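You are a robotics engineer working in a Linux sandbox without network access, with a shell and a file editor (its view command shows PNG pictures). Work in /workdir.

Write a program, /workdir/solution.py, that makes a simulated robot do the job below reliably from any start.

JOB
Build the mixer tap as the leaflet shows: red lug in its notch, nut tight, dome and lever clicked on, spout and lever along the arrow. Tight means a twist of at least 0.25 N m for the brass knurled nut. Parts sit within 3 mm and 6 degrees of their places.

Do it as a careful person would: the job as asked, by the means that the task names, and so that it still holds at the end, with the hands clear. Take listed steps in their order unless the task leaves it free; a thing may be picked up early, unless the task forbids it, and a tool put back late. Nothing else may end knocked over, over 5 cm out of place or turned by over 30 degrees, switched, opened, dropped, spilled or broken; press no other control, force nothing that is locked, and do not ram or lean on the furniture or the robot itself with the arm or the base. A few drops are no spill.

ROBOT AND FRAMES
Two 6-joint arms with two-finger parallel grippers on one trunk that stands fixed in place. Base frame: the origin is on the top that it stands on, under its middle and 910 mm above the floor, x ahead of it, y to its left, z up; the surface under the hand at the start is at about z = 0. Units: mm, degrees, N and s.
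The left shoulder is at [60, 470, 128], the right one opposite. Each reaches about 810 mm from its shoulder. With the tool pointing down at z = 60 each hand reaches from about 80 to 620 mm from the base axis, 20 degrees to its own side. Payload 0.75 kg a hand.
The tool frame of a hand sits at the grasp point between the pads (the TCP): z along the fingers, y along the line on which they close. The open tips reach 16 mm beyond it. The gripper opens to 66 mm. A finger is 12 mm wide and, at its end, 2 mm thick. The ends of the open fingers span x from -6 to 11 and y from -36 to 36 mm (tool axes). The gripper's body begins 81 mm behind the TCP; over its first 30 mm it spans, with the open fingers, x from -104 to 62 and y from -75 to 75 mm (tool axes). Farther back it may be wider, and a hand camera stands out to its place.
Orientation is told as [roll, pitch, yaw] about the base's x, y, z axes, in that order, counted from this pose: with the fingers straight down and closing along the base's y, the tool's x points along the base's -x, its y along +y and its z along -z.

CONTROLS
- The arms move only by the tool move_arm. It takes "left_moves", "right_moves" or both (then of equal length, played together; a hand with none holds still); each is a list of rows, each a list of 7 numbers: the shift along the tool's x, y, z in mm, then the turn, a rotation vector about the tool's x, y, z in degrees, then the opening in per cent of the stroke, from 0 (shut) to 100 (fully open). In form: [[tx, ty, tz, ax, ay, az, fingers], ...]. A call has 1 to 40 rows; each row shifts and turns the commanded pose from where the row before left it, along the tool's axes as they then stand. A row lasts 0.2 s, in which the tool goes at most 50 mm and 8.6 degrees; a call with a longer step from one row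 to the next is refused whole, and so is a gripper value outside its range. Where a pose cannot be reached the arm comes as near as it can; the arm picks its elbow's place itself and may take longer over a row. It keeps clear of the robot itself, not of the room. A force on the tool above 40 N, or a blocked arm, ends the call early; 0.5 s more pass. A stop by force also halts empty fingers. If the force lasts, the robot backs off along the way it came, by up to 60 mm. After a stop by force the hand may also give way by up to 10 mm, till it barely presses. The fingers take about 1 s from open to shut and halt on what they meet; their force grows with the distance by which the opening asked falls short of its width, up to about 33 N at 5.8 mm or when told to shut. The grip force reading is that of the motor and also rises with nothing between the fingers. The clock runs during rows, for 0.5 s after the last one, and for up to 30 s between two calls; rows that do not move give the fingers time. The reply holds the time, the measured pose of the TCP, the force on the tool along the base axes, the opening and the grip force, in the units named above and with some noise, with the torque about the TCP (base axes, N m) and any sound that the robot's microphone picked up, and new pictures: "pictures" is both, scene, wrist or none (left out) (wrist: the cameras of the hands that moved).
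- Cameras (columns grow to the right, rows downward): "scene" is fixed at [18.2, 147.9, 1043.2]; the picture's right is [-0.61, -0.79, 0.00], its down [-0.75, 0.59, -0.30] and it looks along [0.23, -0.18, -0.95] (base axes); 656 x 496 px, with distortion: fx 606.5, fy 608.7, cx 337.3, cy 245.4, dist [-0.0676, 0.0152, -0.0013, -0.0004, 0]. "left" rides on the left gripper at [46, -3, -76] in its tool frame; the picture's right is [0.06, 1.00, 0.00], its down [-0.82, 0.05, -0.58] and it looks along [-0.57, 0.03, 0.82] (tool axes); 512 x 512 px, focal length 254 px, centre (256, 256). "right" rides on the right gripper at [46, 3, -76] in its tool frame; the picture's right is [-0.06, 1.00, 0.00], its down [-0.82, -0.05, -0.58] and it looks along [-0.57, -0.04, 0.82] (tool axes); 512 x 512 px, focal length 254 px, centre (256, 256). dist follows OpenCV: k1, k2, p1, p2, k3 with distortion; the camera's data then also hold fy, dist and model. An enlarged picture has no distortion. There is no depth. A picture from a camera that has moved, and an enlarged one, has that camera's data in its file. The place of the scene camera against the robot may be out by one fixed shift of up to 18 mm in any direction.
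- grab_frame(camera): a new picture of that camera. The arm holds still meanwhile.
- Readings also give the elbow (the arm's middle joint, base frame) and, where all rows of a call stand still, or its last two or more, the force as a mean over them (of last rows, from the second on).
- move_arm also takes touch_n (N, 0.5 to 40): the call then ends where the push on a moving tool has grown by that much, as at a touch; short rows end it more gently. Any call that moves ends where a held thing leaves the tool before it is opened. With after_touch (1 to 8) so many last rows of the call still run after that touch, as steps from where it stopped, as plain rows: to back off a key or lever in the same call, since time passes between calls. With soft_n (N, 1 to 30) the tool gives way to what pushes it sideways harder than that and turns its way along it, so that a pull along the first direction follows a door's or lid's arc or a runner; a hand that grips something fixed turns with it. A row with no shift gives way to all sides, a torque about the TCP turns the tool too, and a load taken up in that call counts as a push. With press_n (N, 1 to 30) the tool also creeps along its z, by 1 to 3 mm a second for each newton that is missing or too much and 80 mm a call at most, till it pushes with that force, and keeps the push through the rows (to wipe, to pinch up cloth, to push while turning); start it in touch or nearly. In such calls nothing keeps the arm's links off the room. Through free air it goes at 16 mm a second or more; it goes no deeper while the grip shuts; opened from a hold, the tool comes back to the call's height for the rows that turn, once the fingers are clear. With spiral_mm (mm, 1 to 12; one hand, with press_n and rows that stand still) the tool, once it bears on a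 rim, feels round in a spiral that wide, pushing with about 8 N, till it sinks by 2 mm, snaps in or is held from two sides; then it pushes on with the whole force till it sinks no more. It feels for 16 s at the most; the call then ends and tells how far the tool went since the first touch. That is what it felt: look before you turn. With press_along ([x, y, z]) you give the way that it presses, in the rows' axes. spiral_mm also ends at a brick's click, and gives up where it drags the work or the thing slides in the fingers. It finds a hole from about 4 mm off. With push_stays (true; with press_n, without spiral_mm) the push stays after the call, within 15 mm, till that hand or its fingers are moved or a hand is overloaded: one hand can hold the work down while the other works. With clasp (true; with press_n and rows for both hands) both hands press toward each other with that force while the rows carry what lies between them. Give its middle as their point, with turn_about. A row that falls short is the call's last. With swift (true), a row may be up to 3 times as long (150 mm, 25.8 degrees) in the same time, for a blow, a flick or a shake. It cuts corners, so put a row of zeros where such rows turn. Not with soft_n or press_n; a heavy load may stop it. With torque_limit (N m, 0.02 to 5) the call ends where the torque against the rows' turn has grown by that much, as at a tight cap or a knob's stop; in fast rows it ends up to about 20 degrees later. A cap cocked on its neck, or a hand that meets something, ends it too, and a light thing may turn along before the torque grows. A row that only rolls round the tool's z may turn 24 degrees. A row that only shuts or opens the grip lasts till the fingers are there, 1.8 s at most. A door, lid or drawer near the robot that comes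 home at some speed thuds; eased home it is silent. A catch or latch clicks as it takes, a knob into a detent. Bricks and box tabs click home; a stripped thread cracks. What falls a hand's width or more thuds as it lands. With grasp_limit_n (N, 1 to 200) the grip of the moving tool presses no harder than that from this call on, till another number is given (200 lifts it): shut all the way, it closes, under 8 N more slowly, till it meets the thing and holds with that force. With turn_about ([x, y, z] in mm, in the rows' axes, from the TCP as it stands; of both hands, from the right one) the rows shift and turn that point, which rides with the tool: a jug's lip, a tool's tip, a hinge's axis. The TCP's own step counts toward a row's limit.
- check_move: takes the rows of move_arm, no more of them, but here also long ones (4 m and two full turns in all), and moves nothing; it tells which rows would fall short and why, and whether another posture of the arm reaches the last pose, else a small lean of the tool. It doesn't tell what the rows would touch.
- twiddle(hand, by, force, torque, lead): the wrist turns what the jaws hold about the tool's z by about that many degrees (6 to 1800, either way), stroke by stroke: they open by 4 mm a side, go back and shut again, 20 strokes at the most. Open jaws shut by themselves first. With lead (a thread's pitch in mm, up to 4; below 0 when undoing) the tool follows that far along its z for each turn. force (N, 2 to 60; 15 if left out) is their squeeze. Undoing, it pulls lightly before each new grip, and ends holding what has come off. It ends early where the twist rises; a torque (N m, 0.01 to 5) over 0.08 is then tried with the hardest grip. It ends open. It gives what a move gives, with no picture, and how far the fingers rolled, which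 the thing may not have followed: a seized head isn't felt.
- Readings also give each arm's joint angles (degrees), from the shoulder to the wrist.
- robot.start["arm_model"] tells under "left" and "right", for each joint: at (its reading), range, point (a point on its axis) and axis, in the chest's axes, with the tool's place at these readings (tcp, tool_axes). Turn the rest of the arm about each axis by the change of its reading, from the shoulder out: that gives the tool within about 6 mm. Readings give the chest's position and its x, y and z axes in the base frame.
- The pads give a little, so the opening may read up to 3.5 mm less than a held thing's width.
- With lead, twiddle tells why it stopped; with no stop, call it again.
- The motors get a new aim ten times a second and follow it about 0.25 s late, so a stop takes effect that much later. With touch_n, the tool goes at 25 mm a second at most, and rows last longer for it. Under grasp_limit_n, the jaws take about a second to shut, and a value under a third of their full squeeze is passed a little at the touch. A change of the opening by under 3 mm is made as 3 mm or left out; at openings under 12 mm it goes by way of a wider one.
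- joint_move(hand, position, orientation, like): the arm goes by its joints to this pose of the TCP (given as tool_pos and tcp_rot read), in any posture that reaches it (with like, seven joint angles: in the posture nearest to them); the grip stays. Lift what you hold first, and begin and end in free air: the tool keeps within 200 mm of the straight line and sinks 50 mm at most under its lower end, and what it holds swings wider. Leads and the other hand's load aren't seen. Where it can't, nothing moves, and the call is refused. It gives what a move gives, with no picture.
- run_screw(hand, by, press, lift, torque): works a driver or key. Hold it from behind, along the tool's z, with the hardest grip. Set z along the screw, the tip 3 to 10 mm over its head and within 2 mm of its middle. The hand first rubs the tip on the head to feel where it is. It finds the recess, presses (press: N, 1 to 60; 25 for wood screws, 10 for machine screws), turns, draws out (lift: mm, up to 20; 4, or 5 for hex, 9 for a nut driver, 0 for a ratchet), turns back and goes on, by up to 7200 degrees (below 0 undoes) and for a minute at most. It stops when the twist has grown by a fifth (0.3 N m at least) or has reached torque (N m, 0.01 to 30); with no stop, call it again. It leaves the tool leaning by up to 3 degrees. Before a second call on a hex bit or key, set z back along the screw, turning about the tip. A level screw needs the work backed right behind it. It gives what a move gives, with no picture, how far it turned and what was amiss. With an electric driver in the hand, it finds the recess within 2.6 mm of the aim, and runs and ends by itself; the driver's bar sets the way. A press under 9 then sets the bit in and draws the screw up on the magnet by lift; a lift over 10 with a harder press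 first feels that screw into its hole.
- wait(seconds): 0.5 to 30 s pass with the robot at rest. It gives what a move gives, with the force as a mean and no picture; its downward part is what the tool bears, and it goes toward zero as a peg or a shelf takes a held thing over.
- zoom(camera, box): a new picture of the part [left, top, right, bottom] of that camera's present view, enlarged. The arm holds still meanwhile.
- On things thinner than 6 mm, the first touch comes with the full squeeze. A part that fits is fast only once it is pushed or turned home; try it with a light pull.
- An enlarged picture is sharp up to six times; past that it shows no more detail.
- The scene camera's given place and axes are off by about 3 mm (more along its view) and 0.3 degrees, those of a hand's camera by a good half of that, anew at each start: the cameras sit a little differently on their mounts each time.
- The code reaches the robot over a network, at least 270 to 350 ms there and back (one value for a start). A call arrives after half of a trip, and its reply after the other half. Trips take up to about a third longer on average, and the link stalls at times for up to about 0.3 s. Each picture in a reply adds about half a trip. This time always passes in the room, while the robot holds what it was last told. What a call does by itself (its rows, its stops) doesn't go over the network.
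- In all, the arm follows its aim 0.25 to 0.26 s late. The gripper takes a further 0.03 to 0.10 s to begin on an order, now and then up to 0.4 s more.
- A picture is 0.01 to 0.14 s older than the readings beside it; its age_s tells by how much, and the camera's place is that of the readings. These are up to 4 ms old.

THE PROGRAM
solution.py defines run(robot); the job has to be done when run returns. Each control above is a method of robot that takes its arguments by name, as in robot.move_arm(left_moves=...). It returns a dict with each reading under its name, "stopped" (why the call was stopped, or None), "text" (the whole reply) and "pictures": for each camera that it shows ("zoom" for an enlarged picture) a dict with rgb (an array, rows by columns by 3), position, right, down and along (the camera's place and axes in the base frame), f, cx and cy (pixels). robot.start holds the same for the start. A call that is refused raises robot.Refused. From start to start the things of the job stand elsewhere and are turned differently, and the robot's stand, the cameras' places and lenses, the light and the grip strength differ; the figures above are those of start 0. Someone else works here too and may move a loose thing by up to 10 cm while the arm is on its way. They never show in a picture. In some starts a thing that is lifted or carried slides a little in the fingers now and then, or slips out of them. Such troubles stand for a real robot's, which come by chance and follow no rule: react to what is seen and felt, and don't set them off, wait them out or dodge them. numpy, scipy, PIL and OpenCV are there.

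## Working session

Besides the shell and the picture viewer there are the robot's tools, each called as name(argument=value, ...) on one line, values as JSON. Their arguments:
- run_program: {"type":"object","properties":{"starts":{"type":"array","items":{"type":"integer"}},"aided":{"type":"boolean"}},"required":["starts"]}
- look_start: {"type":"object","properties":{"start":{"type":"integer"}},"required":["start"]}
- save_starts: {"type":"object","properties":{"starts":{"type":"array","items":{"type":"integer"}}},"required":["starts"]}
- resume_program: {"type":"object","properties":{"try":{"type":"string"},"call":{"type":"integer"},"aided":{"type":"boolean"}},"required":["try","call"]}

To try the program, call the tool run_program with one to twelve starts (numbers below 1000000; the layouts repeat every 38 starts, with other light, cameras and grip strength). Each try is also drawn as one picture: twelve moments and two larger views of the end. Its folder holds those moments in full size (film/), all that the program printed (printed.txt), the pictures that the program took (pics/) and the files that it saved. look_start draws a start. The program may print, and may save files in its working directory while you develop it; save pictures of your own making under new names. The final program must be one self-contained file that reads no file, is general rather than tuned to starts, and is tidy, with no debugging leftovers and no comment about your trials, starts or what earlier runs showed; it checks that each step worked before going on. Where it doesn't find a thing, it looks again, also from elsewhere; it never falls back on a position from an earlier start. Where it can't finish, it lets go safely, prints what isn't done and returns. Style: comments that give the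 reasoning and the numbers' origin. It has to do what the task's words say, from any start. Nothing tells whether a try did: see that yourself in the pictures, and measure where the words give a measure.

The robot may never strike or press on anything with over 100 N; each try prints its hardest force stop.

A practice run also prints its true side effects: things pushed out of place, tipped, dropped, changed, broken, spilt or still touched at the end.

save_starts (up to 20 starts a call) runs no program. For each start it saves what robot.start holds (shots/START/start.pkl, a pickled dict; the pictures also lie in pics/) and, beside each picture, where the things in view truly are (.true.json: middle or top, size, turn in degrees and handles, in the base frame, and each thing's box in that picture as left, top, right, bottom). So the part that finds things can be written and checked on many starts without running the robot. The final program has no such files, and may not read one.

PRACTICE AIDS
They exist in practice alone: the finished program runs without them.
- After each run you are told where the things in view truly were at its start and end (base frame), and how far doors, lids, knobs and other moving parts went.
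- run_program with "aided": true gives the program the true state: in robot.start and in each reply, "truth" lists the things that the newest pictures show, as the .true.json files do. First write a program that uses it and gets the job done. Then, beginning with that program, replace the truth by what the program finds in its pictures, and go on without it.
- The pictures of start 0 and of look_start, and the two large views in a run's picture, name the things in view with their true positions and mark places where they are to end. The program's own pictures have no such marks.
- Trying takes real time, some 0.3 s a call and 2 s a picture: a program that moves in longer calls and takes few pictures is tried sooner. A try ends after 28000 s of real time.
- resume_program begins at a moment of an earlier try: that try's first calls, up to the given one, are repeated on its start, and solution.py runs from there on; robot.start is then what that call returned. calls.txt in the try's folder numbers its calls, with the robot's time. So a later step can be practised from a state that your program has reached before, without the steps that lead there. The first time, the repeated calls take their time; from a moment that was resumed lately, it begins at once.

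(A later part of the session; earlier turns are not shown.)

```bash
cd /workdir; ls; wc -l src/*; cat dev/build.sh; cat dev/hooks.py
```

```text
__pycache__
dev
pics
runs
shots
solution.py
src
start0
v
    91 src/a_geo.py
   190 src/b_shape.py
   163 src/c_fit.py
   271 src/d_arm.py
    50 src/e_parts.py
    52 src/f_calib.py
   101 src/g_room.py
   153 src/h_grasp.py
   160 src/i_search.py
   242 src/j_bench.py
   574 src/k_job.py
  2047 total
#!/bin/bash
# usage: build.sh [extra files] -> solution.py (development build, with hooks)
cd /workdir; (for f in src/[a-y]_*.py dev/hooks.py "$@"; do cat $f; echo; done) > solution.py; python3 -m py_compile solution.py
import pickle,os,time,traceback
np.set_printoptions(precision=2,suppress=True,linewidth=190)
LOG=open('log.txt','w')
def log(*a): print(*[round(float(x),2) if isinstance(x,(float,np.floating)) else x for x in a],file=LOG,flush=True)
NAMES={'tap body block':'block','tap cartridge':'cartridge','swivel spout':'spout','brass knurled nut':'nut','chrome dome cover':'dome','tap lever':'lever','tap leaflet':'leaflet','tap parts board':'board'}
def truth(r): return {NAMES.get(t['name'],t['name']):t for t in r.get('truth',[])}
def tab(view): return {'rgb':view.rgb,'f':view.f,'cx':view.centre[0],'cy':view.centre[1],'pose':view.pose,'free':np.packbits(view.free)}
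PICS=open('pics.pkl','wb')
def keep(tag,v,items): pickle.dump((tag,tab(v),[(n,p) for n,p in items]),PICS);PICS.flush()
def extra(r): return [l for l in r['text'].split('\n') if l and not any(l.startswith(k) for k in('time_s','stops so','stopped in','left_','right_','chest','left joints','right joints'))]
def txt(h):
    r=h.reply
    return f"t={r['time_s']} gap={h.gap} F={h.force.round(1)} T={h.torque}"
def heard(h):
    if h.reply['stopped'] or extra(h.reply): log('    !!',txt(h),h.reply['stopped'],extra(h.reply))
def guess(name,t):
    c=np.array(t['centre']);P=frame(c)@turn(Z,t['yaw'])
    if name=='block': return [frame((*c[:2],BLOCK_TOP))@turn(Z,t['yaw'])@shift(-60)]
    if name=='leaflet': return [frame((*c[:2],0))@turn(Z,t['yaw']+90)@shift(-96.5)]
    off={'cartridge':(0,1.5,-33),'nut':(0,0,-14),'dome':(0,0,-27),'lever':(-38,0,-19),'spout':(-86,0,-58)}[name]
    if t['tilt']>60: return [P@turn(X,a)@shift(*off) for a in(90,-90)]
    return [P@shift(*off)]
def dump(V,B):
    pickle.dump(([dict(tab(v),tag='survey',hand=v.hand.name,q=v.q,raw=v.pose) for v in V],B,{}),open('survey2.pkl','wb'))
```

```bash
cd /workdir; cat src/k_job.py
```

```text
# ---------------------------------------------------------------------------------------------
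# The job
# ---------------------------------------------------------------------------------------------
# The leaflet's order, and the heights of each part's origin over the block's top: clear of all
# that is on the tap, meeting the rim that it has to pass, resting loosely, and home.
Seat = namedtuple("Seat", "clear meets rests home")
SEATS = {"spout": Seat(93, 93, 11, 9), "cartridge": Seat(93, 93, 64.6, 64.6),
         "nut": Seat(130.6, 93, 85.9, 81.2), "dome": Seat(130.6, 109, 65.5, 63.5),
         "lever": Seat(130.6, 130.6, 121.5, 120)}
CLICKING = ("spout", "dome", "lever")
HEADED = ("spout", "cartridge", "lever")  # these end in line with the block; the others are round
PITCH = 1.5
TIGHT = 0.5  # N m: twice what is asked, as the reading carries up to 0.2 of the joints' friction
TAP_TOP = [(x, y, z) for x in (-40, 40) for y in (-40, 40) for z in (0, 110)]


class Job(Bench):
    """Builds the tap. Each step is chosen from what was last seen, so that a slip or a thing that
    has been moved only means looking again."""

    def __init__(self, robot):
        super().__init__(robot)
        self.fast = set()  # the parts that have clicked, and the nut once it is tight
        self.set_aside = set()  # the parts that have been moved to a better pose
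        self.last_seen = None  # where the part in hand was when it went missing
        self.play = 3.0  # degrees that the spout may be off the arrow; more after each correction

    def on_axis(self, z, angle=0.0):
        return self.poses["block"] @ shift(z=z) @ turn(Z, angle)

    def held(self, hand):
        """The held part's pose in the block's axes."""
        return inv(self.poses["block"]) @ hand.pose @ hand.hold

    def press(self, hand, newtons, rows, **options):
        hand.press(-self.poses["block"][:3, 2], newtons, rows, **options)
        log('  press', newtons, options, untwist(self.held(hand)), txt(hand))  #DBG
        self.check_grip(hand)

    # -- looking --------------------------------------------------------------------------------
    def refit(self, hand, name, pose, mm, degrees):
        """A part's pose from one picture, with the hand staying where it is."""
        points = carry(pose, skin_of(SHAPES[name][:1]) if name == "spout" else SKINS[name])
        if name == "spout":
            points = np.vstack([points, carry(pose @ TUBE, [(0, 0, 45)])])
        view = hand.look(points, 4 + mm)
        others = placed(self.tap(name), self.poses["block"])
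        for wider in (1, 3):
            fit = fit_shape(SHAPES[name], [view], pose, doubt(mm * wider, degrees * wider, frame(GRIPS[name][1] * Z)),
                            reach=4 * wider, others=others, guesses=60 * wider)
            if fit.score > 0.38:
                break
        log(' refit', name, fit.score, round(fit.seen), wider, untwist(inv(pose) @ fit.pose)); keep('refit ' + name, view, [(name, fit.pose)])  #DBG
        if fit.score < FOUND:
            raise Missing(name)
        return fit.pose

    def refit_hold(self, hand):
        self.check_grip(hand)
        pose = self.refit(hand, hand.load, hand.pose @ hand.hold, 2, 3)
        hand.hold = inv(hand.pose) @ pose

    def refit_block(self, views, others, but=None):
        """The arm's errors change a little with its posture, so the block is fitted anew in the
        posture in which it is worked on."""
        block = self.poses["block"]
        for wider in (1, 6):
            cov = doubt(1, 0.5, inv(block) @ views[0].pose) + doubt(
                (1.5 * wider, 1.5 * wider, 0.5), (0.2, 0.2, 0.6 * wider))
            fit = fit_shape(self.tap(but), views, block, cov, reach=4.5 * wider, others=others,
                            guesses=40 * wider, slack=0.12 * len(views) ** 1.5)
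            if fit.score > FOUND:
                break
        log(' block', fit.score, round(fit.seen), wider, 'top moved', carry(inv(block) @ fit.pose, [0, 0, 93]) - [0, 0, 93], rotvec(inv(block) @ fit.pose))  #DBG
        [keep('block', view, [('block', fit.pose)] + [(n, fit.pose @ s) for n, s in self.seated.items() if n != but]) for view in views]  #DBG
        if fit.score < 0.2:
            raise Missing("block")
        self.set_block(fit.pose)

    def check(self, name):
        """Measures how a part sits on the tap."""
        believed = self.seated[name]
        long = name in ("spout", "lever")  # these are seen with their surroundings, in case they have swung
        points = [radius * heading(a) + z * Z for a in range(0, 360, 45)
                  for radius, z in ((45, 0), (85 if long else 45, believed[2, 3] + 65))]
        views = self.close_views(carry(self.poses["block"], points), 215, ["block", *self.seated], 30)
        self.refit_block(views, placed(SHAPES[name], self.poses[name]), name)
        others = placed(self.tap(name), self.poses["block"])

        def best(starts):
            return max((fit_shape(SHAPES[name], views, start, doubt((1.5, 1.5, 4), (2.5, 2.5, 4)), reach=6,
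                                  others=others, guesses=60, slack=0.3) for start in starts), key=lambda fit: fit.merit)

        heights = np.arange(SEATS[name].home, believed[2, 3] + (45 if name == "spout" else 12), 8)
        fit = best([self.poses[name]] + [self.on_axis(z, yaw(believed)) for z in heights])
        if long and fit.weakest < 0.35:
            fit = best(fit.pose @ turn(Z, angle) for angle in range(0, 360, 6))
            fit = best([fit.pose] + [self.on_axis(z, yaw(inv(self.poses["block"]) @ fit.pose)) for z in heights])
        if name == "cartridge":
            start, red = lug_turned(views, fit.pose, others)
            log('  red', red, yaw(inv(fit.pose) @ start))  #DBG
            if red > 0.15:
                fit = fit_shape(SHAPES[name], views, start, doubt(1, (1, 1, 3)), reach=3, others=others, slack=0.3)
        log('check', name, fit.score, fit.parts, untwist(inv(self.poses["block"]) @ fit.pose)); [keep('check ' + name, view, [(name, fit.pose)]) for view in views]  #DBG
        if fit.score < 0.22:
            raise Missing(name)
        self.note(name, fit.pose)
        if name not in self.seated or self.seated[name][2, 3] > SEATS[name].home + 6:
            self.fast.discard(name)

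    def note(self, name, pose):
        """Takes down a part's pose, and whether that is on the tap."""
        self.poses[name] = pose
        seat = inv(self.poses["block"]) @ pose
        self.seated.pop(name, None)
        if np.hypot(*seat[:2, 3]) < 25 and tilt(seat) < 40:
            self.seated[name] = seat

    def engaged(self, name, seat):
        """Whether a part at this pose in the block's axes needs no more than pushing or turning."""
        low = SEATS[name].meets - 4 if name == "spout" else SEATS[name].rests + 3.5
        in_line = name not in ("cartridge", "lever") or abs(yaw(seat)) < 12
        return seat[2, 3] < low and np.hypot(*seat[:2, 3]) < 5 and tilt(seat) < 14 and in_line

    def is_home(self, name):
        """Heights in pictures are good to 1 or 2 mm only, so the click and the twist decide. The
        cartridge stands 7 mm higher while its lug is on the rim."""
        seat = self.seated.get(name)
        if seat is None or name in HEADED and abs(yaw(seat)) > (self.play if name == "spout" else 5.5):
            return False
        return seat[2, 3] < SEATS[name].home + 3.5 if name == "cartridge" else name in self.fast

    # -- taking and leaving ---------------------------------------------------------------------
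    def check_grip(self, hand):
        # The pads give, so the opening reads up to 3.5 mm less than the width.
        if not -6 < hand.gap - hand.width < 5:
            raise Missing(hand.load)

    def take(self, hand, name, grasp):
        """Closes the fingers on the part, after a last look from just short of it."""
        hand.opening = grasp.opening
        self.go(hand, self.poses[name] @ grasp.tool @ shift(z=-45))
        self.note(name, self.refit(hand, name, self.poses[name], 2, 1.5))
        tool = self.poses[name] @ grasp.tool
        hand.settle(tool @ shift(z=-35), 1.5)
        hand.barred.append(tool)  # if the way there fails, another grasp is chosen next
        if hand.line(tool, 8, touch_n=22):
            raise Trouble(f"the fingers meet something short of the {name}")
        hand.barred.pop()
        self.shut(hand, name, grasp)

    def shut(self, hand, name, grasp):
        hand.settle(self.poses[name] @ grasp.tool, 1.2)
        hand.grip(0)
        log(' shut', name, txt(hand))  #DBG
        hand.load, hand.width, hand.hold = name, grasp.width, inv(hand.pose) @ self.poses[name]
        self.check_grip(hand)

    def release(self, hand, sink=0.0):
        """Lets go of the part and draws the fingers back. They first sink by so many mm where the
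        part would otherwise stay lying on one of them."""
        self.note(hand.load, shift(z=-sink) @ hand.pose @ hand.hold)
        hand.load = None
        hand.grip(STROKE if sink else min(STROKE, hand.width + 22))
        if sink:
            hand.line(shift(z=-sink) @ hand.pose, 5)
        self.back_off(hand, 80 if sink else 45)

    def back_off(self, hand, mm=45):
        for away in (hand.pose @ shift(z=-mm), hand.pose @ shift(z=-45), shift(z=40) @ hand.pose):
            if straight(hand.links, hand.joints, away, 8, 3) is not None:
                hand.line(away, 8)
                break

    def set_down(self, hand, pose):
        """Stands the held part at a pose on the top, the board or the block."""
        self.go(hand, shift(z=28) @ pose @ inv(hand.hold))
        hand.settle(shift(z=7) @ pose @ inv(hand.hold), 2.0)
        for _ in range(4):
            height = hand.pose[2, 3]
            hand.press(-Z, 2, 6)
            if height - hand.pose[2, 3] < 1.5:
                break
        self.release(hand)

    # -- bringing a part to the tap -------------------------------------------------------------
    def swivel_room(self):
        """The headings of the spout, in steps of 15 degrees, from which it swivels to the arrow
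        without striking anything. They may pass 180 degrees, where the long way round is free."""
        solids = self.room.solids(["block", "spout"])
        free = [0]
        for step in (15, -15):
            for angle in range(step, 22 * step, step):
                if min(clear_of(solids, carry(self.on_axis(z, angle), SKINS["spout"])).min()
                       for z in (9, 100)) < 28:
                    break
                free.append(angle)
        return free

    def ways_home(self, name):
        """A part may go on at another heading than its last one, and be taken afresh there."""
        seat = SEATS[name]
        angles = {"spout": self.swivel_room, "lever": lambda: [0]}.get(name, lambda: range(-180, 180, 15))()
        return [Way(3 + abs(angle) / 90 if angle and name in HEADED else 0,
                    [self.on_axis(z, angle) for z in (seat.clear + 12, max(seat.home, 28))]) for angle in angles]

    def ways_aside(self, name):
        """Where no grasp serves both here and on the tap, the part is first set down in a better
        pose: upright, or lying where a slanted hand can take it. An overturned one is laid on its
        side. The lever's blade bars the way from there, so it is leant on its rim, and let fall
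        upright: its centre of gravity is 15 mm high and 22 mm from that rim, which allows 55 degrees."""
        pose, block = self.poses[name], self.poses["block"]
        stances = [(0, UPRIGHT)] if name != "spout" else []  # it does not stand without its rest
        if tilt(pose) > 125:
            stances = [(8, SIDE @ turn(Z, angle)) for angle in (45, 135)]
        elif tilt(pose) > 55 or name == "spout":
            stances += [(8, frame_zx((0, 0, 0), pose[:3, 2] * [1, 1, 0], pose[:3, 0]))]
            stances += [(0, turn(X, angle)) for angle in (38, -38) if name == "lever"]
        middle = middle_of(name, pose) * [1, 1, 0]
        places = [(0, frame(middle + (floor_under(name, pose) - 2) * Z))]
        # The top is known to be there only between the part and the block, and a little beside.
        places += [(1 + far / 150, frame(spot + BOARD_TOP / 2 * Z)) for far in (90, 180) for spot in (
            middle + far * heading(bearing(block[:3, 3] - middle) + angle) for angle in range(-80, 81, 40))]
        places += [(0, block @ shift(x, y)) for x in (75, 135) for y in (54, -54) if name in ("cartridge", "nut", "dome")]
        solids = self.room.solids([name, "block"]) + placed(SHAPES["block"][1:], block)
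        reaches = [Reach(self.room, hand, [name]) for hand in self.hands]
        ways = []
        for (cost, stance), (far, place), angle in itertools.product(stances, places, range(-180, 180, 15)):
            end = place @ turn(Z, angle) @ resting(name, stance, 0)
            points, change = carry(end, SKINS[name]), untwist(inv(pose) @ end)
            on_block = place[2, 3] > 30
            if (np.linalg.norm(change[:3]) < 80 and np.linalg.norm(change[3:]) < 40 or on_block and cost
                    or clear_of(solids, points).min() < 8
                    or not on_block and clear_of(placed(SHAPES["block"][:1], block), points + 30 * Z).min() < 20):
                continue
            if cost and name not in ("spout", "lever"):  # it has to be taken again, slanting from its top
                cost += min(reach.cost([end @ across(GRIPS[name][1], bearing(end[2, :2]) + side, lean)])
                            for reach in reaches for side, lean in ((0, 45), (180, -45)))
            if cost < np.inf:
                ways.append(Way(cost + far, [shift(z=28) @ end, end]))
        return sorted(ways, key=lambda way: way.cost)

    def mount(self, name):
        """Takes the part and puts it onto the tap, or at least into a better pose."""
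        cost, choice = choose_grasp(self.room, name, self.ways_home(name), False)
        aside = False
        if cost > 12:  # hand and arm would be cramped
            other_cost, other = choose_grasp(self.room, name, self.ways_aside(name), True)
            if other is not None and (choice is None or other_cost < cost + 3 and name not in self.set_aside):
                choice, aside = other, True
        if choice is None:
            raise Trouble(f"neither hand can take the {name}")
        hand, grasp, way = choice
        self.take(hand, name, grasp)
        was_on = self.seated.pop(name, None)
        lift = 30 if was_on is None else max(SEATS[name].clear + 10 - was_on[2, 3], 15)
        hand.line(shift(z=lift) @ hand.pose, 8)
        self.refit_hold(hand)
        if aside:
            self.set_aside.add(name)
            return self.set_down(hand, way.poses[-1])
        angle = yaw(inv(self.poses["block"]) @ way.poses[-1])
        by_tube = name == "spout" and grasp.width < 30
        snaps = hand.snaps
        for _ in range(3):
            self.hover(hand, angle)
            if self.hang(hand, angle) if by_tube else self.sink(hand, angle):
                break
            hand.line(shift(z=max(SEATS[name].clear + 10 - self.held(hand)[2, 3], 5)) @ hand.pose, 6)
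        else:
            raise Trouble(f"the {name} does not go down")
        if by_tube:
            # The spout stays cocked where it is let go, or slides down; the fingers allow for both.
            return self.release(hand, sink=self.held(hand)[2, 3] - 30)
        if name in CLICKING and grasp.cost < 1.5 and (name == "dome" or abs(angle) < 1):
            self.click(hand, snaps)
        self.press(hand, 1, 8)
        self.release(hand)

    def hover(self, hand, angle):
        """Brings the held part over the tap, sees both in the same posture, and lines them up."""
        seat = SEATS[hand.load]

        def aim(z):
            return self.on_axis(z, angle) @ inv(hand.hold)

        self.go(hand, aim(seat.clear + 12))
        for _ in range(3):
            self.refit_hold(hand)
            view = hand.look(carry(self.poses["block"], TAP_TOP), 5)
            self.refit_block([view], placed(SHAPES[hand.load], hand.pose @ hand.hold))
            off = np.hypot(*self.held(hand)[:2, 3])
            hand.settle(aim(seat.clear + 7), 1.2, hand.hold[:3, 3])
            if off < 6:
                break
        hand.settle(aim(seat.meets + 3), 0.8, hand.hold[:3, 3])
        log(' above', untwist(self.held(hand)), txt(hand))  #DBG

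    def hang(self, hand, angle):
        """Slips the spout's ring over the body. A grip on the tube cannot push, so this goes by
        position, and a look tells whether the ring has gone along. Gives whether it is well on."""
        for z in (86, 74, 62):
            hand.settle(self.on_axis(z, angle) @ inv(hand.hold), 1.5, hand.hold[:3, 3])
            self.refit_hold(hand)
            log(' hang', z, untwist(self.held(hand)), txt(hand))  #DBG
            if self.held(hand)[2, 3] > z + 4:
                break
        return self.held(hand)[2, 3] < 80

    def sink(self, hand, angle):
        """Lowers the held part with a light push, and gives whether it rests. Where it is held
        up, it feels round for the opening, or turns to and fro for the notch or the stem's square."""
        name, seat = hand.load, SEATS[hand.load]
        rests = seat.rests + 7 * (name == "cartridge" and abs(angle) > 1)  # the lug lies on the rim

        def above():
            return self.held(hand)[2, 3] - rests

        if self.held(hand)[2, 3] > seat.meets:
            hand.line(self.on_axis(seat.meets - 3, angle) @ inv(hand.hold), 4)
        stalls = 0
        while stalls < 3:
            before = above()
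            # A push of 5 N lowers the hand by about 3 mm a row.
            self.press(hand, 5 + 2 * stalls, int(np.clip(before / 3 + 4, 5, 20)))
            stalled = before - above() < 1
            if above() < (4.5 if stalled else 2.5):  # the readings' heights are good to 3 mm
                return True
            stalls += stalled
            if stalled and (name == "cartridge" and above() < 11 or name == "lever" and stalls == 2):
                for turned in (4 * stalls, -8 * stalls, 4 * stalls):
                    self.press(hand, 3, 3 * abs(turned) // 4 + 2, turned=turned)
                    if name == "cartridge" and abs(hand.torque[2]) > 0.3:
                        return True  # the notch holds the lug
            elif stalled:
                self.press(hand, 6, 5, spiral_mm=2 + stalls)
        return above() < 4.5

    # -- making it fast -------------------------------------------------------------------------
    def click(self, hand, snaps):
        """Pushes the held part harder and harder until one more snap has been heard."""
        for newtons in (10, 14, 18, 22, 26, 30):
            if hand.snaps == snaps:
                self.press(hand, newtons, 6)
        # Beyond what press_n gives, the command is led deeper, up to the robot's own stop at 40 N.
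        down = hand.links.tool(hand.q)[:3, :3].T @ -self.poses["block"][:3, 2]
        for _ in range(8):
            if hand.snaps > snaps or hand.move([np.r_[1.5 * down, 0, 0, 0]] + [np.zeros(6)] * 3):
                break
            log('  deeper', untwist(self.held(hand)), txt(hand))  #DBG
        if hand.snaps > snaps:
            self.fast.add(hand.load)

    def arc(self, hand, tool, degrees, lead=0.0, step=7.0):
        """Joint angles that carry this pose of the tool round the tap's axis."""
        block, path = self.poses["block"], [hand.joints]
        for angle in np.linspace(0, degrees, int(abs(degrees) / step) + 2)[1:]:
            about = block @ shift(z=lead * angle / 360) @ turn(Z, angle) @ inv(block)
            path.append(hand.links.solve(about @ tool, path[-1]))
            if hand.links.margin(path[-1]) < 0:
                raise Trouble("a turn is out of reach")
        return path[1:]

    def push_home(self, name):
        """Takes a part that sits on the tap, swivels it if it is the spout, and clicks it on."""
        angle = yaw(self.seated[name])
        fast = name in self.fast
        degrees = -angle if fast else 0.0
        if name == "spout":
            free = self.swivel_room()
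            degrees = -min((angle, angle - 360 * np.sign(angle)), key=lambda a: abs(a) + 10 * max(
                a - max(free), min(free) - a, 0))
        covered = name == "spout" and len(self.seated) > 1
        options = swivel_grasps() if covered else [grasp for grasp in grasps(name) if grasp.cost < 3]
        choice = choose_stroke(self.room, name, options, self.on_axis(SEATS[name].home, angle), degrees)
        if choice is None:
            raise Trouble(f"neither hand can reach the {name} on the tap")
        hand, grasp, arc = choice
        snaps = hand.snaps
        self.take(hand, name, grasp)
        angle = yaw(self.seated.pop(name))
        if fast:
            self.swivel_down(hand, angle + arc)
        else:
            # Above its seals the spout turns freely; on them it would drag the block along.
            z = max(self.held(hand)[2, 3], 25)
            hand.settle(self.on_axis(z, angle) @ inv(hand.hold), 2.0, hand.hold[:3, 3])
            if name == "spout":
                hand.follow(self.arc(hand, self.on_axis(z, angle) @ inv(hand.hold), arc, step=3), spin=4, drag=0)
                hand.settle(self.on_axis(z, angle + arc) @ inv(hand.hold), 1.0, hand.hold[:3, 3])
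            if not self.sink(hand, angle + arc):
                raise Trouble(f"the {name} does not go down")
            if arc == degrees:
                self.click(hand, snaps)
        self.press(hand, 1, 8)
        self.release(hand)

    def swivel_down(self, hand, angle):
        """Turns a part that has clicked on to this heading. That takes some 0.4 N m, nearly as
        much as turns the block, so the hand presses the block down meanwhile."""
        self.play = min(self.play + 0.5, 5.0)
        for _ in range(8):
            miss = np.clip(wrap(yaw(self.held(hand)) - angle), -20, 20)
            if abs(miss) < 0.6:
                break
            self.press(hand, 10, 5 + int(abs(miss)), turned=miss, about=self.poses["block"][:3, 3])

    def screw(self):
        """Runs the nut down in strokes, clockwise, and tightens it. Before each new grip the nut is
        seen afresh, so that the fingers close round it and do not drag the block."""
        self.note("nut", self.poses["block"] @ shift(*self.seated["nut"][:3, 3]))
        options = [grasp for grasp in grasps("nut") if grasp.cost < 3]
        choice = choose_stroke(self.room, "nut", options, self.poses["nut"], -300)
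        if choice is None:
            raise Trouble("neither hand can reach the nut on the tap")
        hand, grasp, arc = choice
        self.take(hand, "nut", grasp)
        turned = 0.0
        while True:
            self.seated.pop("nut")
            start = self.held(hand)
            tool = self.on_axis(start[2, 3]) @ grasp.tool
            went = self.stroke(hand, tool, arc)
            turned -= went
            log(' stroke', round(went), round(turned), untwist(self.held(hand)), txt(hand))  #DBG
            # From its first thread to its seat the nut takes three turns.
            if "nut" in self.fast or turned > 5 * 360:
                break
            z = self.held(hand)[2, 3]
            hand.load = None
            hand.grip(STROKE)
            hand.follow(self.arc(hand, self.on_axis(z, went) @ grasp.tool, -went))
            seen = inv(self.poses["block"]) @ self.refit(hand, "nut", self.on_axis(z), 2, 1)
            self.set_block(self.poses["block"] @ shift(*seen[:2, 3]))
            self.note("nut", self.on_axis(seen[2, 3]))
            self.shut(hand, "nut", grasp)
        self.release(hand)

    def stroke(self, hand, tool, arc):
        """One stroke of the nut, slow enough that the stop on torque comes within 0.5 N m. Gives
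        how far it went."""
        def resistance():
            return hand.torque @ self.poses["block"][:3, 2]

        went, first = 0.0, yaw(self.held(hand))
        while went > arc + 2:
            block = self.poses["block"]
            here = block @ shift(z=PITCH * went / 360) @ turn(Z, went) @ inv(block) @ tool
            part = max(arc - went, -75)
            stopped = hand.follow(self.arc(hand, here, part, PITCH, 2.4), drag=0, torque_limit=0.2)
            self.check_grip(hand)
            went += wrap(yaw(self.held(hand)) - first - went)
            log('  turned', round(went, 1), stopped, resistance(), untwist(self.held(hand))[:3], txt(hand))  #DBG
            if stopped or resistance() > 0.25:
                # The wrist gives a degree for 0.14 N m. If it is the seat, the hand stays behind.
                before = yaw(self.held(hand))
                for _ in range(14):
                    if resistance() > TIGHT:
                        self.fast.add("nut")
                        return went
                    if wrap(before - yaw(self.held(hand))) > 5:
                        break
                    hand.follow(self.arc(hand, hand.pose, -1.0))
                    log('   step', round(wrap(yaw(self.held(hand)) - first), 2), resistance(), txt(hand))  #DBG
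                went += wrap(yaw(self.held(hand)) - first - went)
            if part > -75 and not stopped:
                break
        return went

    # -- the whole ------------------------------------------------------------------------------
    def advance(self, name):
        """One step toward having this part home, and a look at what came of it."""
        if name not in self.poses:
            self.search(name, self.last_seen)
            self.note(name, self.poses[name])
        if name not in self.seated or not self.engaged(name, self.seated[name]):
            self.mount(name)
        elif name == "nut":
            self.screw()
        elif name == "cartridge":
            self.mount(name)
        else:
            self.push_home(name)
        self.look_at(name)

    def look_at(self, name):
        """Looks where the part is believed to be, and forgets that place if it is not there."""
        if name in self.poses:
            self.last_seen = middle_of(name, self.poses[name])
        if name in self.seated:
            try:
                self.check(name)
            except Missing as missing:
                if missing.args[0] == "block":
                    raise
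                del self.poses[name], self.seated[name]
                self.fast.discard(name)
        elif name in self.poses:
            self.inspect(name, [self.poses[name]])

    def let_go(self):
        """Frees the hands after a trouble. A part that is still held stays on the tap if it is
        well on, and otherwise goes back to where it was taken."""
        for hand in self.hands:
            name = hand.load
            if name:
                pose, seat = hand.pose @ hand.hold, self.held(hand)
                over_tap = np.hypot(*seat[:2, 3]) < 8
                moved = pose[:3, 3] - self.poses[name][:3, 3]
                if hand.gap < hand.width - 12:  # it has slipped out, and lies somewhere below
                    hand.load, self.last_seen = None, middle_of(name, pose)
                    if over_tap:
                        self.note(name, pose)
                    elif np.linalg.norm(moved) > 45:
                        del self.poses[name]
                elif over_tap and seat[2, 3] < SEATS[name].meets - 6 or np.linalg.norm(moved) < 8:
                    hand.press(-Z, 1, 8)
                    self.release(hand)
                    continue
                else:
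                    hand.line(shift(z=20) @ hand.pose, 6)
                    self.set_down(hand, self.poses[name])
                    continue
            if not self.parked(hand):
                hand.grip(max(hand.opening, hand.gap + 10) if hand.opening < STROKE - 10 else STROKE)
                self.back_off(hand)

    def build(self, name):
        trouble = None
        for _ in range(14):
            try:
                if trouble:
                    log('TROUBLE', repr(trouble))  #DBG
                    self.let_go()
                    self.recover(name, trouble)
                    trouble = None
                if self.is_home(name):
                    return
                self.advance(name)
            except (Trouble, self.robot.Refused) as error:
                log(traceback.format_exc(limit=-3))  #DBG
                trouble = error
        raise Lost(f"the {name} is not home")

    def recover(self, name, trouble):
        """Looks again at whatever may have changed."""
        if isinstance(trouble, Missing) and trouble.args[0] == "block":
            self.find_block(min(self.hands, key=self.parked))
            self.refit_block(self.close_views(carry(self.poses["block"], TAP_TOP), 260, ["block", *self.seated]), [])
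        self.look_at(name)

    def run(self):
        self.map_room(self.calibrate())
        for name in SEATS:
            log('=====', name, self.hands[0].reply['time_s'], self.hands[1].reply['time_s'])  #DBG
            self.build(name)
        # The work above it may have swivelled the spout.
        self.check("spout")
        self.build("spout")


def run(robot):
    job = Job(robot)
    try:
        job.run()
        print("The tap is built.")
    except (Trouble, Lost, robot.Refused) as error:
        log(traceback.format_exc())  #DBG
        print(f"Stopped: {error}. Not done: {', '.join(name for name in SEATS if not job.is_home(name))}.")
    for step in (job.let_go, *(lambda hand=hand: job.park(hand) for hand in job.hands)):
        try:
            step()
        except (Trouble, robot.Refused) as error:
            print(f"The hands may not be clear: {error}.")
```

```bash
cd /workdir; cat src/h_grasp.py src/g_room.py
```

```text
# ---------------------------------------------------------------------------------------------
# Choosing a grasp
# ---------------------------------------------------------------------------------------------
PADS = np.array([1.5, 0, 6])  # the middle of the pads, in the tool's axes: 10 mm behind the tips
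# Width between the pads, and the height of their middle on the part: so high that the fingertips
# stay clear of the spout's tube, the body's rim and the dome; and where it is only moved about.
GRIPS = {"spout": (54.4, 54, 54), "cartridge": (35.2, 40, 28), "nut": (48.7, 15, 14),
         "dome": (55.2, 32, 24), "lever": (45, 14, 10)}
# The pads let a part swing about the line on which they close from about 0.15 N m on. The spout
# (3 N) is therefore held in line with its tube, or by the tube at its centre of gravity.
BALANCE = 60.0  # mm along the tube

Grasp = namedtuple("Grasp", "cost tool width opening")  # tool: its pose in the part's axes
Way = namedtuple("Way", "cost poses")  # poses of a part, from hovering to set down


def across(height, azimuth, lean):
    """Tool across a part's axis, leaning about the line on which the fingers close. With a lean
    below 0 the fingers point toward the azimuth, away from the camera."""
    return shift(z=height) @ turn(Z, azimuth) @ turn(Y, lean) @ DOWN @ shift(*-PADS)


def grasps(name, pose=np.eye(4), aside=False):
    """The grasps across a part's axis, the most upright ones first; to set it aside, those from
    its underside too. Of a part that lies at this pose, some close exactly level."""
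    width, height = GRIPS[name][0], GRIPS[name][1 + aside]
    first = bearing(pose[2, :2]) if 45 < tilt(pose) < 135 and name not in ("spout", "lever") else 0
    leans = range(-165, 181, 15) if aside else (
        0, -8, -16, -25, -35, -45, -55, -65, -78, -90, 10, 20, 32, 45, 55, 65, 78, 90)
    found = []
    for azimuth, lean in itertools.product(first + np.arange(0, 360, 15), leans):
        off_x = abs(wrap(2 * azimuth)) / 2  # at 90 the fingers close along the part's x
        if {"spout": off_x == 90 and abs(lean) < 40, "lever": off_x <= 45}.get(name, True):
            found.append(Grasp((lean / 22) ** 2, across(height, azimuth, lean), width,
                               min(STROKE, width + 22)))
    return sorted(found, key=lambda grasp: grasp.cost)


def hub_grasps():
    """The lever from its side, by the two faces of its hub."""
    return [Grasp(0, shift(z=12) @ turn(Z, azimuth) @ frame_zx((-8, 0, 0), X, side * Y) @ shift(*-PADS), 24, 44)
            for azimuth in (60, 75, 90, 105, -60, -75, -90, -105) for side in (1, -1)]


def tube_grasps():
    """The spout from its side, where the pads' width takes the ring's push. The camera faces the
    ring, and sees it the better the more the fingers point toward it."""
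    found = []
    for roll, lean in itertools.product((50, 60, 70, 80, 90, 105), (-30, -20, -10, 0, 12)):
        for side in (1, -1):
            tool = (TUBE @ shift(z=BALANCE) @ turn(Z, side * roll) @ frame_zx((0, 0, 0), X, Z)
                    @ turn(Y, lean) @ shift(*-PADS) @ shift(z=-2))
            found.append(Grasp(2 + ((lean + 25) / 20) ** 2 + ((roll - 70) / 25) ** 2, tool, 19.4, 34))
    return found


def swivel_grasps():
    """The spout from above, by its tube; the farther out, the finer it can be set."""
    return [Grasp((lean / 22) ** 2 + (150 - out) / 60, shift(*carry(TUBE, out * Z)) @ across(0, azimuth, lean), 19.4, 42)
            for out in (140, 110, 80, 50) for lean in (0, -12, -25, 15) for azimuth in (0, 180)]


class Reach:
    """Costs of tool poses for one hand, by posture and by how tight the room is there."""

    def __init__(self, room, hand, skip=(), floor=BOARD_TOP, at_tap=False, margin=0.0):
        self.hand, self.clearance, self.margin = hand, room.gauge(hand, skip, floor, at_tap), margin
        self.known = {}

    def cost(self, poses, gap=STROKE):
        """The highest cost among poses that follow one another; endless if a joint has to jump."""
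        worst, last = 0.0, None
        for pose in poses:
            key = (gap, *np.round(pose[:3].ravel() + 1e-4, 2))
                self.known[key] = self._cost(pose, gap)
            cost, q = self.known[key]
            if cost == np.inf or last is not None and np.abs(q - last).max() > 50:
                return np.inf
            worst, last = max(worst, cost), q
        return worst

    def _cost(self, pose, gap):
        q = self.hand.links.solve(pose)
        cost = strain(self.hand.links, q)
        if any(np.linalg.norm(untwist(inv(barred) @ pose) * [1, 1, 1, 2, 2, 1]) < 30 for barred in self.hand.barred):
            cost = np.inf
        if cost < np.inf:
            room = self.clearance(arm_balls(self.hand, q, gap)) - self.margin
            fingers, rest = room[:2 * len(FINGER)].min(), room[2 * len(FINGER):].min()
            cost += np.inf if fingers < 1 or rest < 4 else (
                3 * max(1 - fingers / 8, 0) ** 2 + 4 * max(1 - rest / 30, 0) ** 2)
        return cost, q


def floor_under(name, pose):
    """Height of the board or the top under the place where the part is taken, 2 mm generous."""
    points = carry(pose, skin_of(SHAPES[name][:1]) if name == "cartridge" else SKINS[name])
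    place = carry(pose @ TUBE, BALANCE * Z) if name == "spout" else carry(pose, GRIPS[name][1] * Z)
    return np.clip(points[np.linalg.norm((points - place)[:, :2], axis=1) < 45, 2].min(), -2, BOARD_TOP) + 2


def slant_cost(tool):
    """A hand that slants far comes near the top with its body."""
    return (angle_between(tool[:3, 2], -Z) / 35) ** 2 if tool[2, 2] < -0.4 else np.inf


def choose_grasp(room, name, ways, aside):
    """The least cost, and the (hand, grasp, way) with which the part can be taken where it is
    and brought along one of the ways: onto the tap, or aside."""
    pose, best = room.poses[name], (np.inf, None)
    floor = floor_under(name, pose)
    options = grasps(name, pose, aside) + {"spout": tube_grasps(), "lever": hub_grasps() * aside}.get(name, [])
    on_tap = np.hypot(*(inv(room.poses["block"]) @ pose)[:2, 3]) < 25
    for hand in room.hands:
        here, there = Reach(room, hand, [name], floor, on_tap), Reach(room, hand, [name], floor, not aside)
        for grasp in options:
            tool = pose @ grasp.tool
            cost = slant_cost(tool) if aside else grasp.cost
            if cost < best[0] and tool[2, 2] < -0.4:
                cost += here.cost([tool @ shift(z=-45), tool, shift(z=30) @ tool], grasp.opening)
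                for way in ways:
                    total = cost + way.cost
                    if aside and total < best[0]:
                        total += slant_cost(way.poses[-1] @ grasp.tool)
                    if total < best[0]:
                        total += there.cost((at @ grasp.tool for at in way.poses), grasp.opening if aside else STROKE)
                        best = min(best, (total, (hand, grasp, way)), key=lambda found: found[0])
    log('choose', name, 'aside' * aside, best[0], best[1] and (best[1][0].name, best[1][1].width, 'lean', round(angle_between(best[1][1].tool[:3, 2], -Z)), 'way', round(best[1][2].cost, 1)))  #DBG
    return best


def choose_stroke(room, name, options, low, degrees):
    """The (hand, grasp, arc) with which a part on the tap is best taken, brought down to the pose
    low and turned there toward so many degrees; or None. A unit of cost weighs as 12 degrees."""
    best = -np.inf, None
    for hand in room.hands:
        reach = Reach(room, hand, [name], at_tap=True)
        for grasp in options:
            tool = room.poses[name] @ grasp.tool
            cost = reach.cost([tool @ shift(z=-45), tool, low @ grasp.tool], grasp.opening)
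            arc = 0.0
            while cost < np.inf:
                if abs(arc) >= min(abs(degrees), 15):
                    merit = abs(arc) + 60 * (arc == degrees) - 12 * (grasp.cost + cost)
                    best = max(best, (merit, (hand, grasp, arc)), key=lambda found: found[0])
                if arc == degrees:
                    break
                before, arc = arc, arc + np.clip(degrees - arc, -15, 15)
                arc = degrees if abs(arc - degrees) < 1e-6 else arc
                cost = max(cost, reach.cost((low @ turn(Z, a) @ grasp.tool for a in (before, arc)), grasp.opening))
    log('stroke', name, round(degrees), best[0], best[1] and (best[1][0].name, 'lean', angle_between(best[1][1].tool[:3, 2], -Z).round(), 'arc', round(best[1][2])))  #DBG
    return best[1]
# ---------------------------------------------------------------------------------------------
# Keeping clear: the hand and arm as balls, the room as solids
# ---------------------------------------------------------------------------------------------
# Rows of x, y, z, radius in the tool's axes; a finger's y counts from its pad.
FINGER = np.array([(x, y, z, r) for xs, y, z, r in (
    ((-1, 4, 8), 1.5, 14.5, 1.5), ((-3, 3, 8), 3, 7, 3), ((-3, 7), 5, -3, 5), ((-6, 7), 8, -16, 8),
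    ((-10, 7), 14, -33, 12), ((-14, 6), 20, -55, 16)) for x in xs])
GRIPPER = np.array([(x, y, -99, 20) for x in (-25, 8, 42) for y in (-57, -20, 20, 57)]
                   + [(46, 0, -80, 16), (-55, 0, -103, 22), (-84, 0, -105, 26), (-90, 0, -130, 26)]
                   + [(0, 0, z, 45) for z in (-135, -170, -200)])
# The trunk with its foot, and the arms' bases, as wide as the robot itself keeps its arms off them.
FIXTURES = [Lathe([(54, 0, 0), (54, 55, 0)]), Lathe([(25, 0, 0), (25, 900, 0)])] + [
    Lathe([(radius, 0, 0), (radius, top, 0)], at=shift(60, y))
    for y in (470, -470) for radius, top in ((110, 70), (75, 170))]
BOARD_TOP = 9.0


def arm_balls(hand, q, gap):
    elbow, wrist, tool = hand.links.joints(q)
    finger = FINGER + [0, gap / 2, 0, 0]
    balls = np.vstack([finger, finger * [1, -1, 1, 1], GRIPPER])
    balls[:, :3] = carry(tool, balls[:, :3])
    return np.vstack([balls, np.column_stack([np.linspace(elbow, wrist, 6), np.full(6, 42)])])


def load_balls(name, pose):
    return np.column_stack([carry(pose, SKINS[name]), np.zeros(len(SKINS[name]))])


class Room:
    """Where things are, as far as is known, and how freely an arm moves among them."""

    def __init__(self, hands):
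        self.hands = hands
        self.poses = {}

    def solids(self, but=()):
        return FIXTURES + [shape for name, pose in self.poses.items() if name not in but
                           for shape in placed(SHAPES[name], pose) if not isinstance(shape, Wire)]

    def gauge(self, hand, skip=(), floor=BOARD_TOP, at_tap=False):
        """A function that gives the clearance of each ball from all but the skipped things, and
        with at_tap, but for what stands on the tap's axis. Only one arm works at a time; the other
        one is parked."""
        other = self.hands[hand is self.hands[0]]
        beside = arm_balls(other, other.park, STROKE)[2 * len(FINGER) - 2:]
        shapes = self.solids([*skip, hand.load])
        if at_tap:
            shapes = [shape for shape in shapes if np.linalg.norm(
                carry(inv(self.poses["block"]), skin_of([shape]))[:, :2], axis=1).max() > 40]
        solids = [(shape, inv(shape.at)) for shape in shapes]

        def clearance(balls):
            points = balls[..., :3]
            apart = (cdist(points.reshape(-1, 3), beside[:, :3]) - beside[:, 3]).min(1) - 15
            return np.min([points[..., 2] - floor, apart.reshape(points.shape[:-1])] + [
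                shape.distance(carry(back, points)) for shape, back in solids], 0) - balls[..., 3]

        return clearance

    def route(self, hand, goal):
        """Joint angles of a way to the posture. Where the even swing is not clear by 25 mm (less
        near its ends, if they are tighter), it leads over postures with the arm raised."""
        clearance = self.gauge(hand)

        def free(path):
            balls = [arm_balls(hand, q, max(hand.gap, hand.opening)) for q in path]
            if hand.load:
                balls = [np.vstack([own, load_balls(hand.load, hand.links.tool(q) @ hand.hold)])
                         for own, q in zip(balls, path)]
            room = clearance(np.array(balls))
            return (room - np.minimum(np.minimum(room[0], room[-1]) - 2, 25)).min()

        def raised(q, by):
            return np.clip(q + [0, -by, 0, 0, by * np.cos(np.radians(q[3])) / 2, 0],
                           hand.links.limits[0] + 5, hand.links.limits[1] - 5)

        best = -np.inf, None
        for first, last in sorted(itertools.product((0, 6, 14, 25, 40), repeat=2), key=sum):
            stops = [hand.joints, raised(hand.joints, first), raised(goal, last), goal]
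            path = stops[:1]
            for stop in stops[1:]:
                if np.abs(stop - path[-1]).max() > 0.01:
                    path += swing(hand.links, path[-1], stop)
            best = max(best, (free(path), path[1:]), key=lambda found: found[0])
            if best[0] >= 0:
                break
        return best[1] if best[0] > -14 else None


def strain(links, q):
    """Cost of a posture: endless near a joint's limit, near full stretch, or with the wrist so
    straight that its two rolls line up."""
    if q is None:
        return np.inf
    spare = np.array([links.margin(q) - 3, q[2] - links.crank - 14, q[4] - 18])
    if spare.min() < 0:
        return np.inf
    return np.maximum(1 - spare / [15, 22, 20], 0) ** 2 @ [2, 4, 2] + (q[3] / 90) ** 2 + (q[5] / 200) ** 2
```

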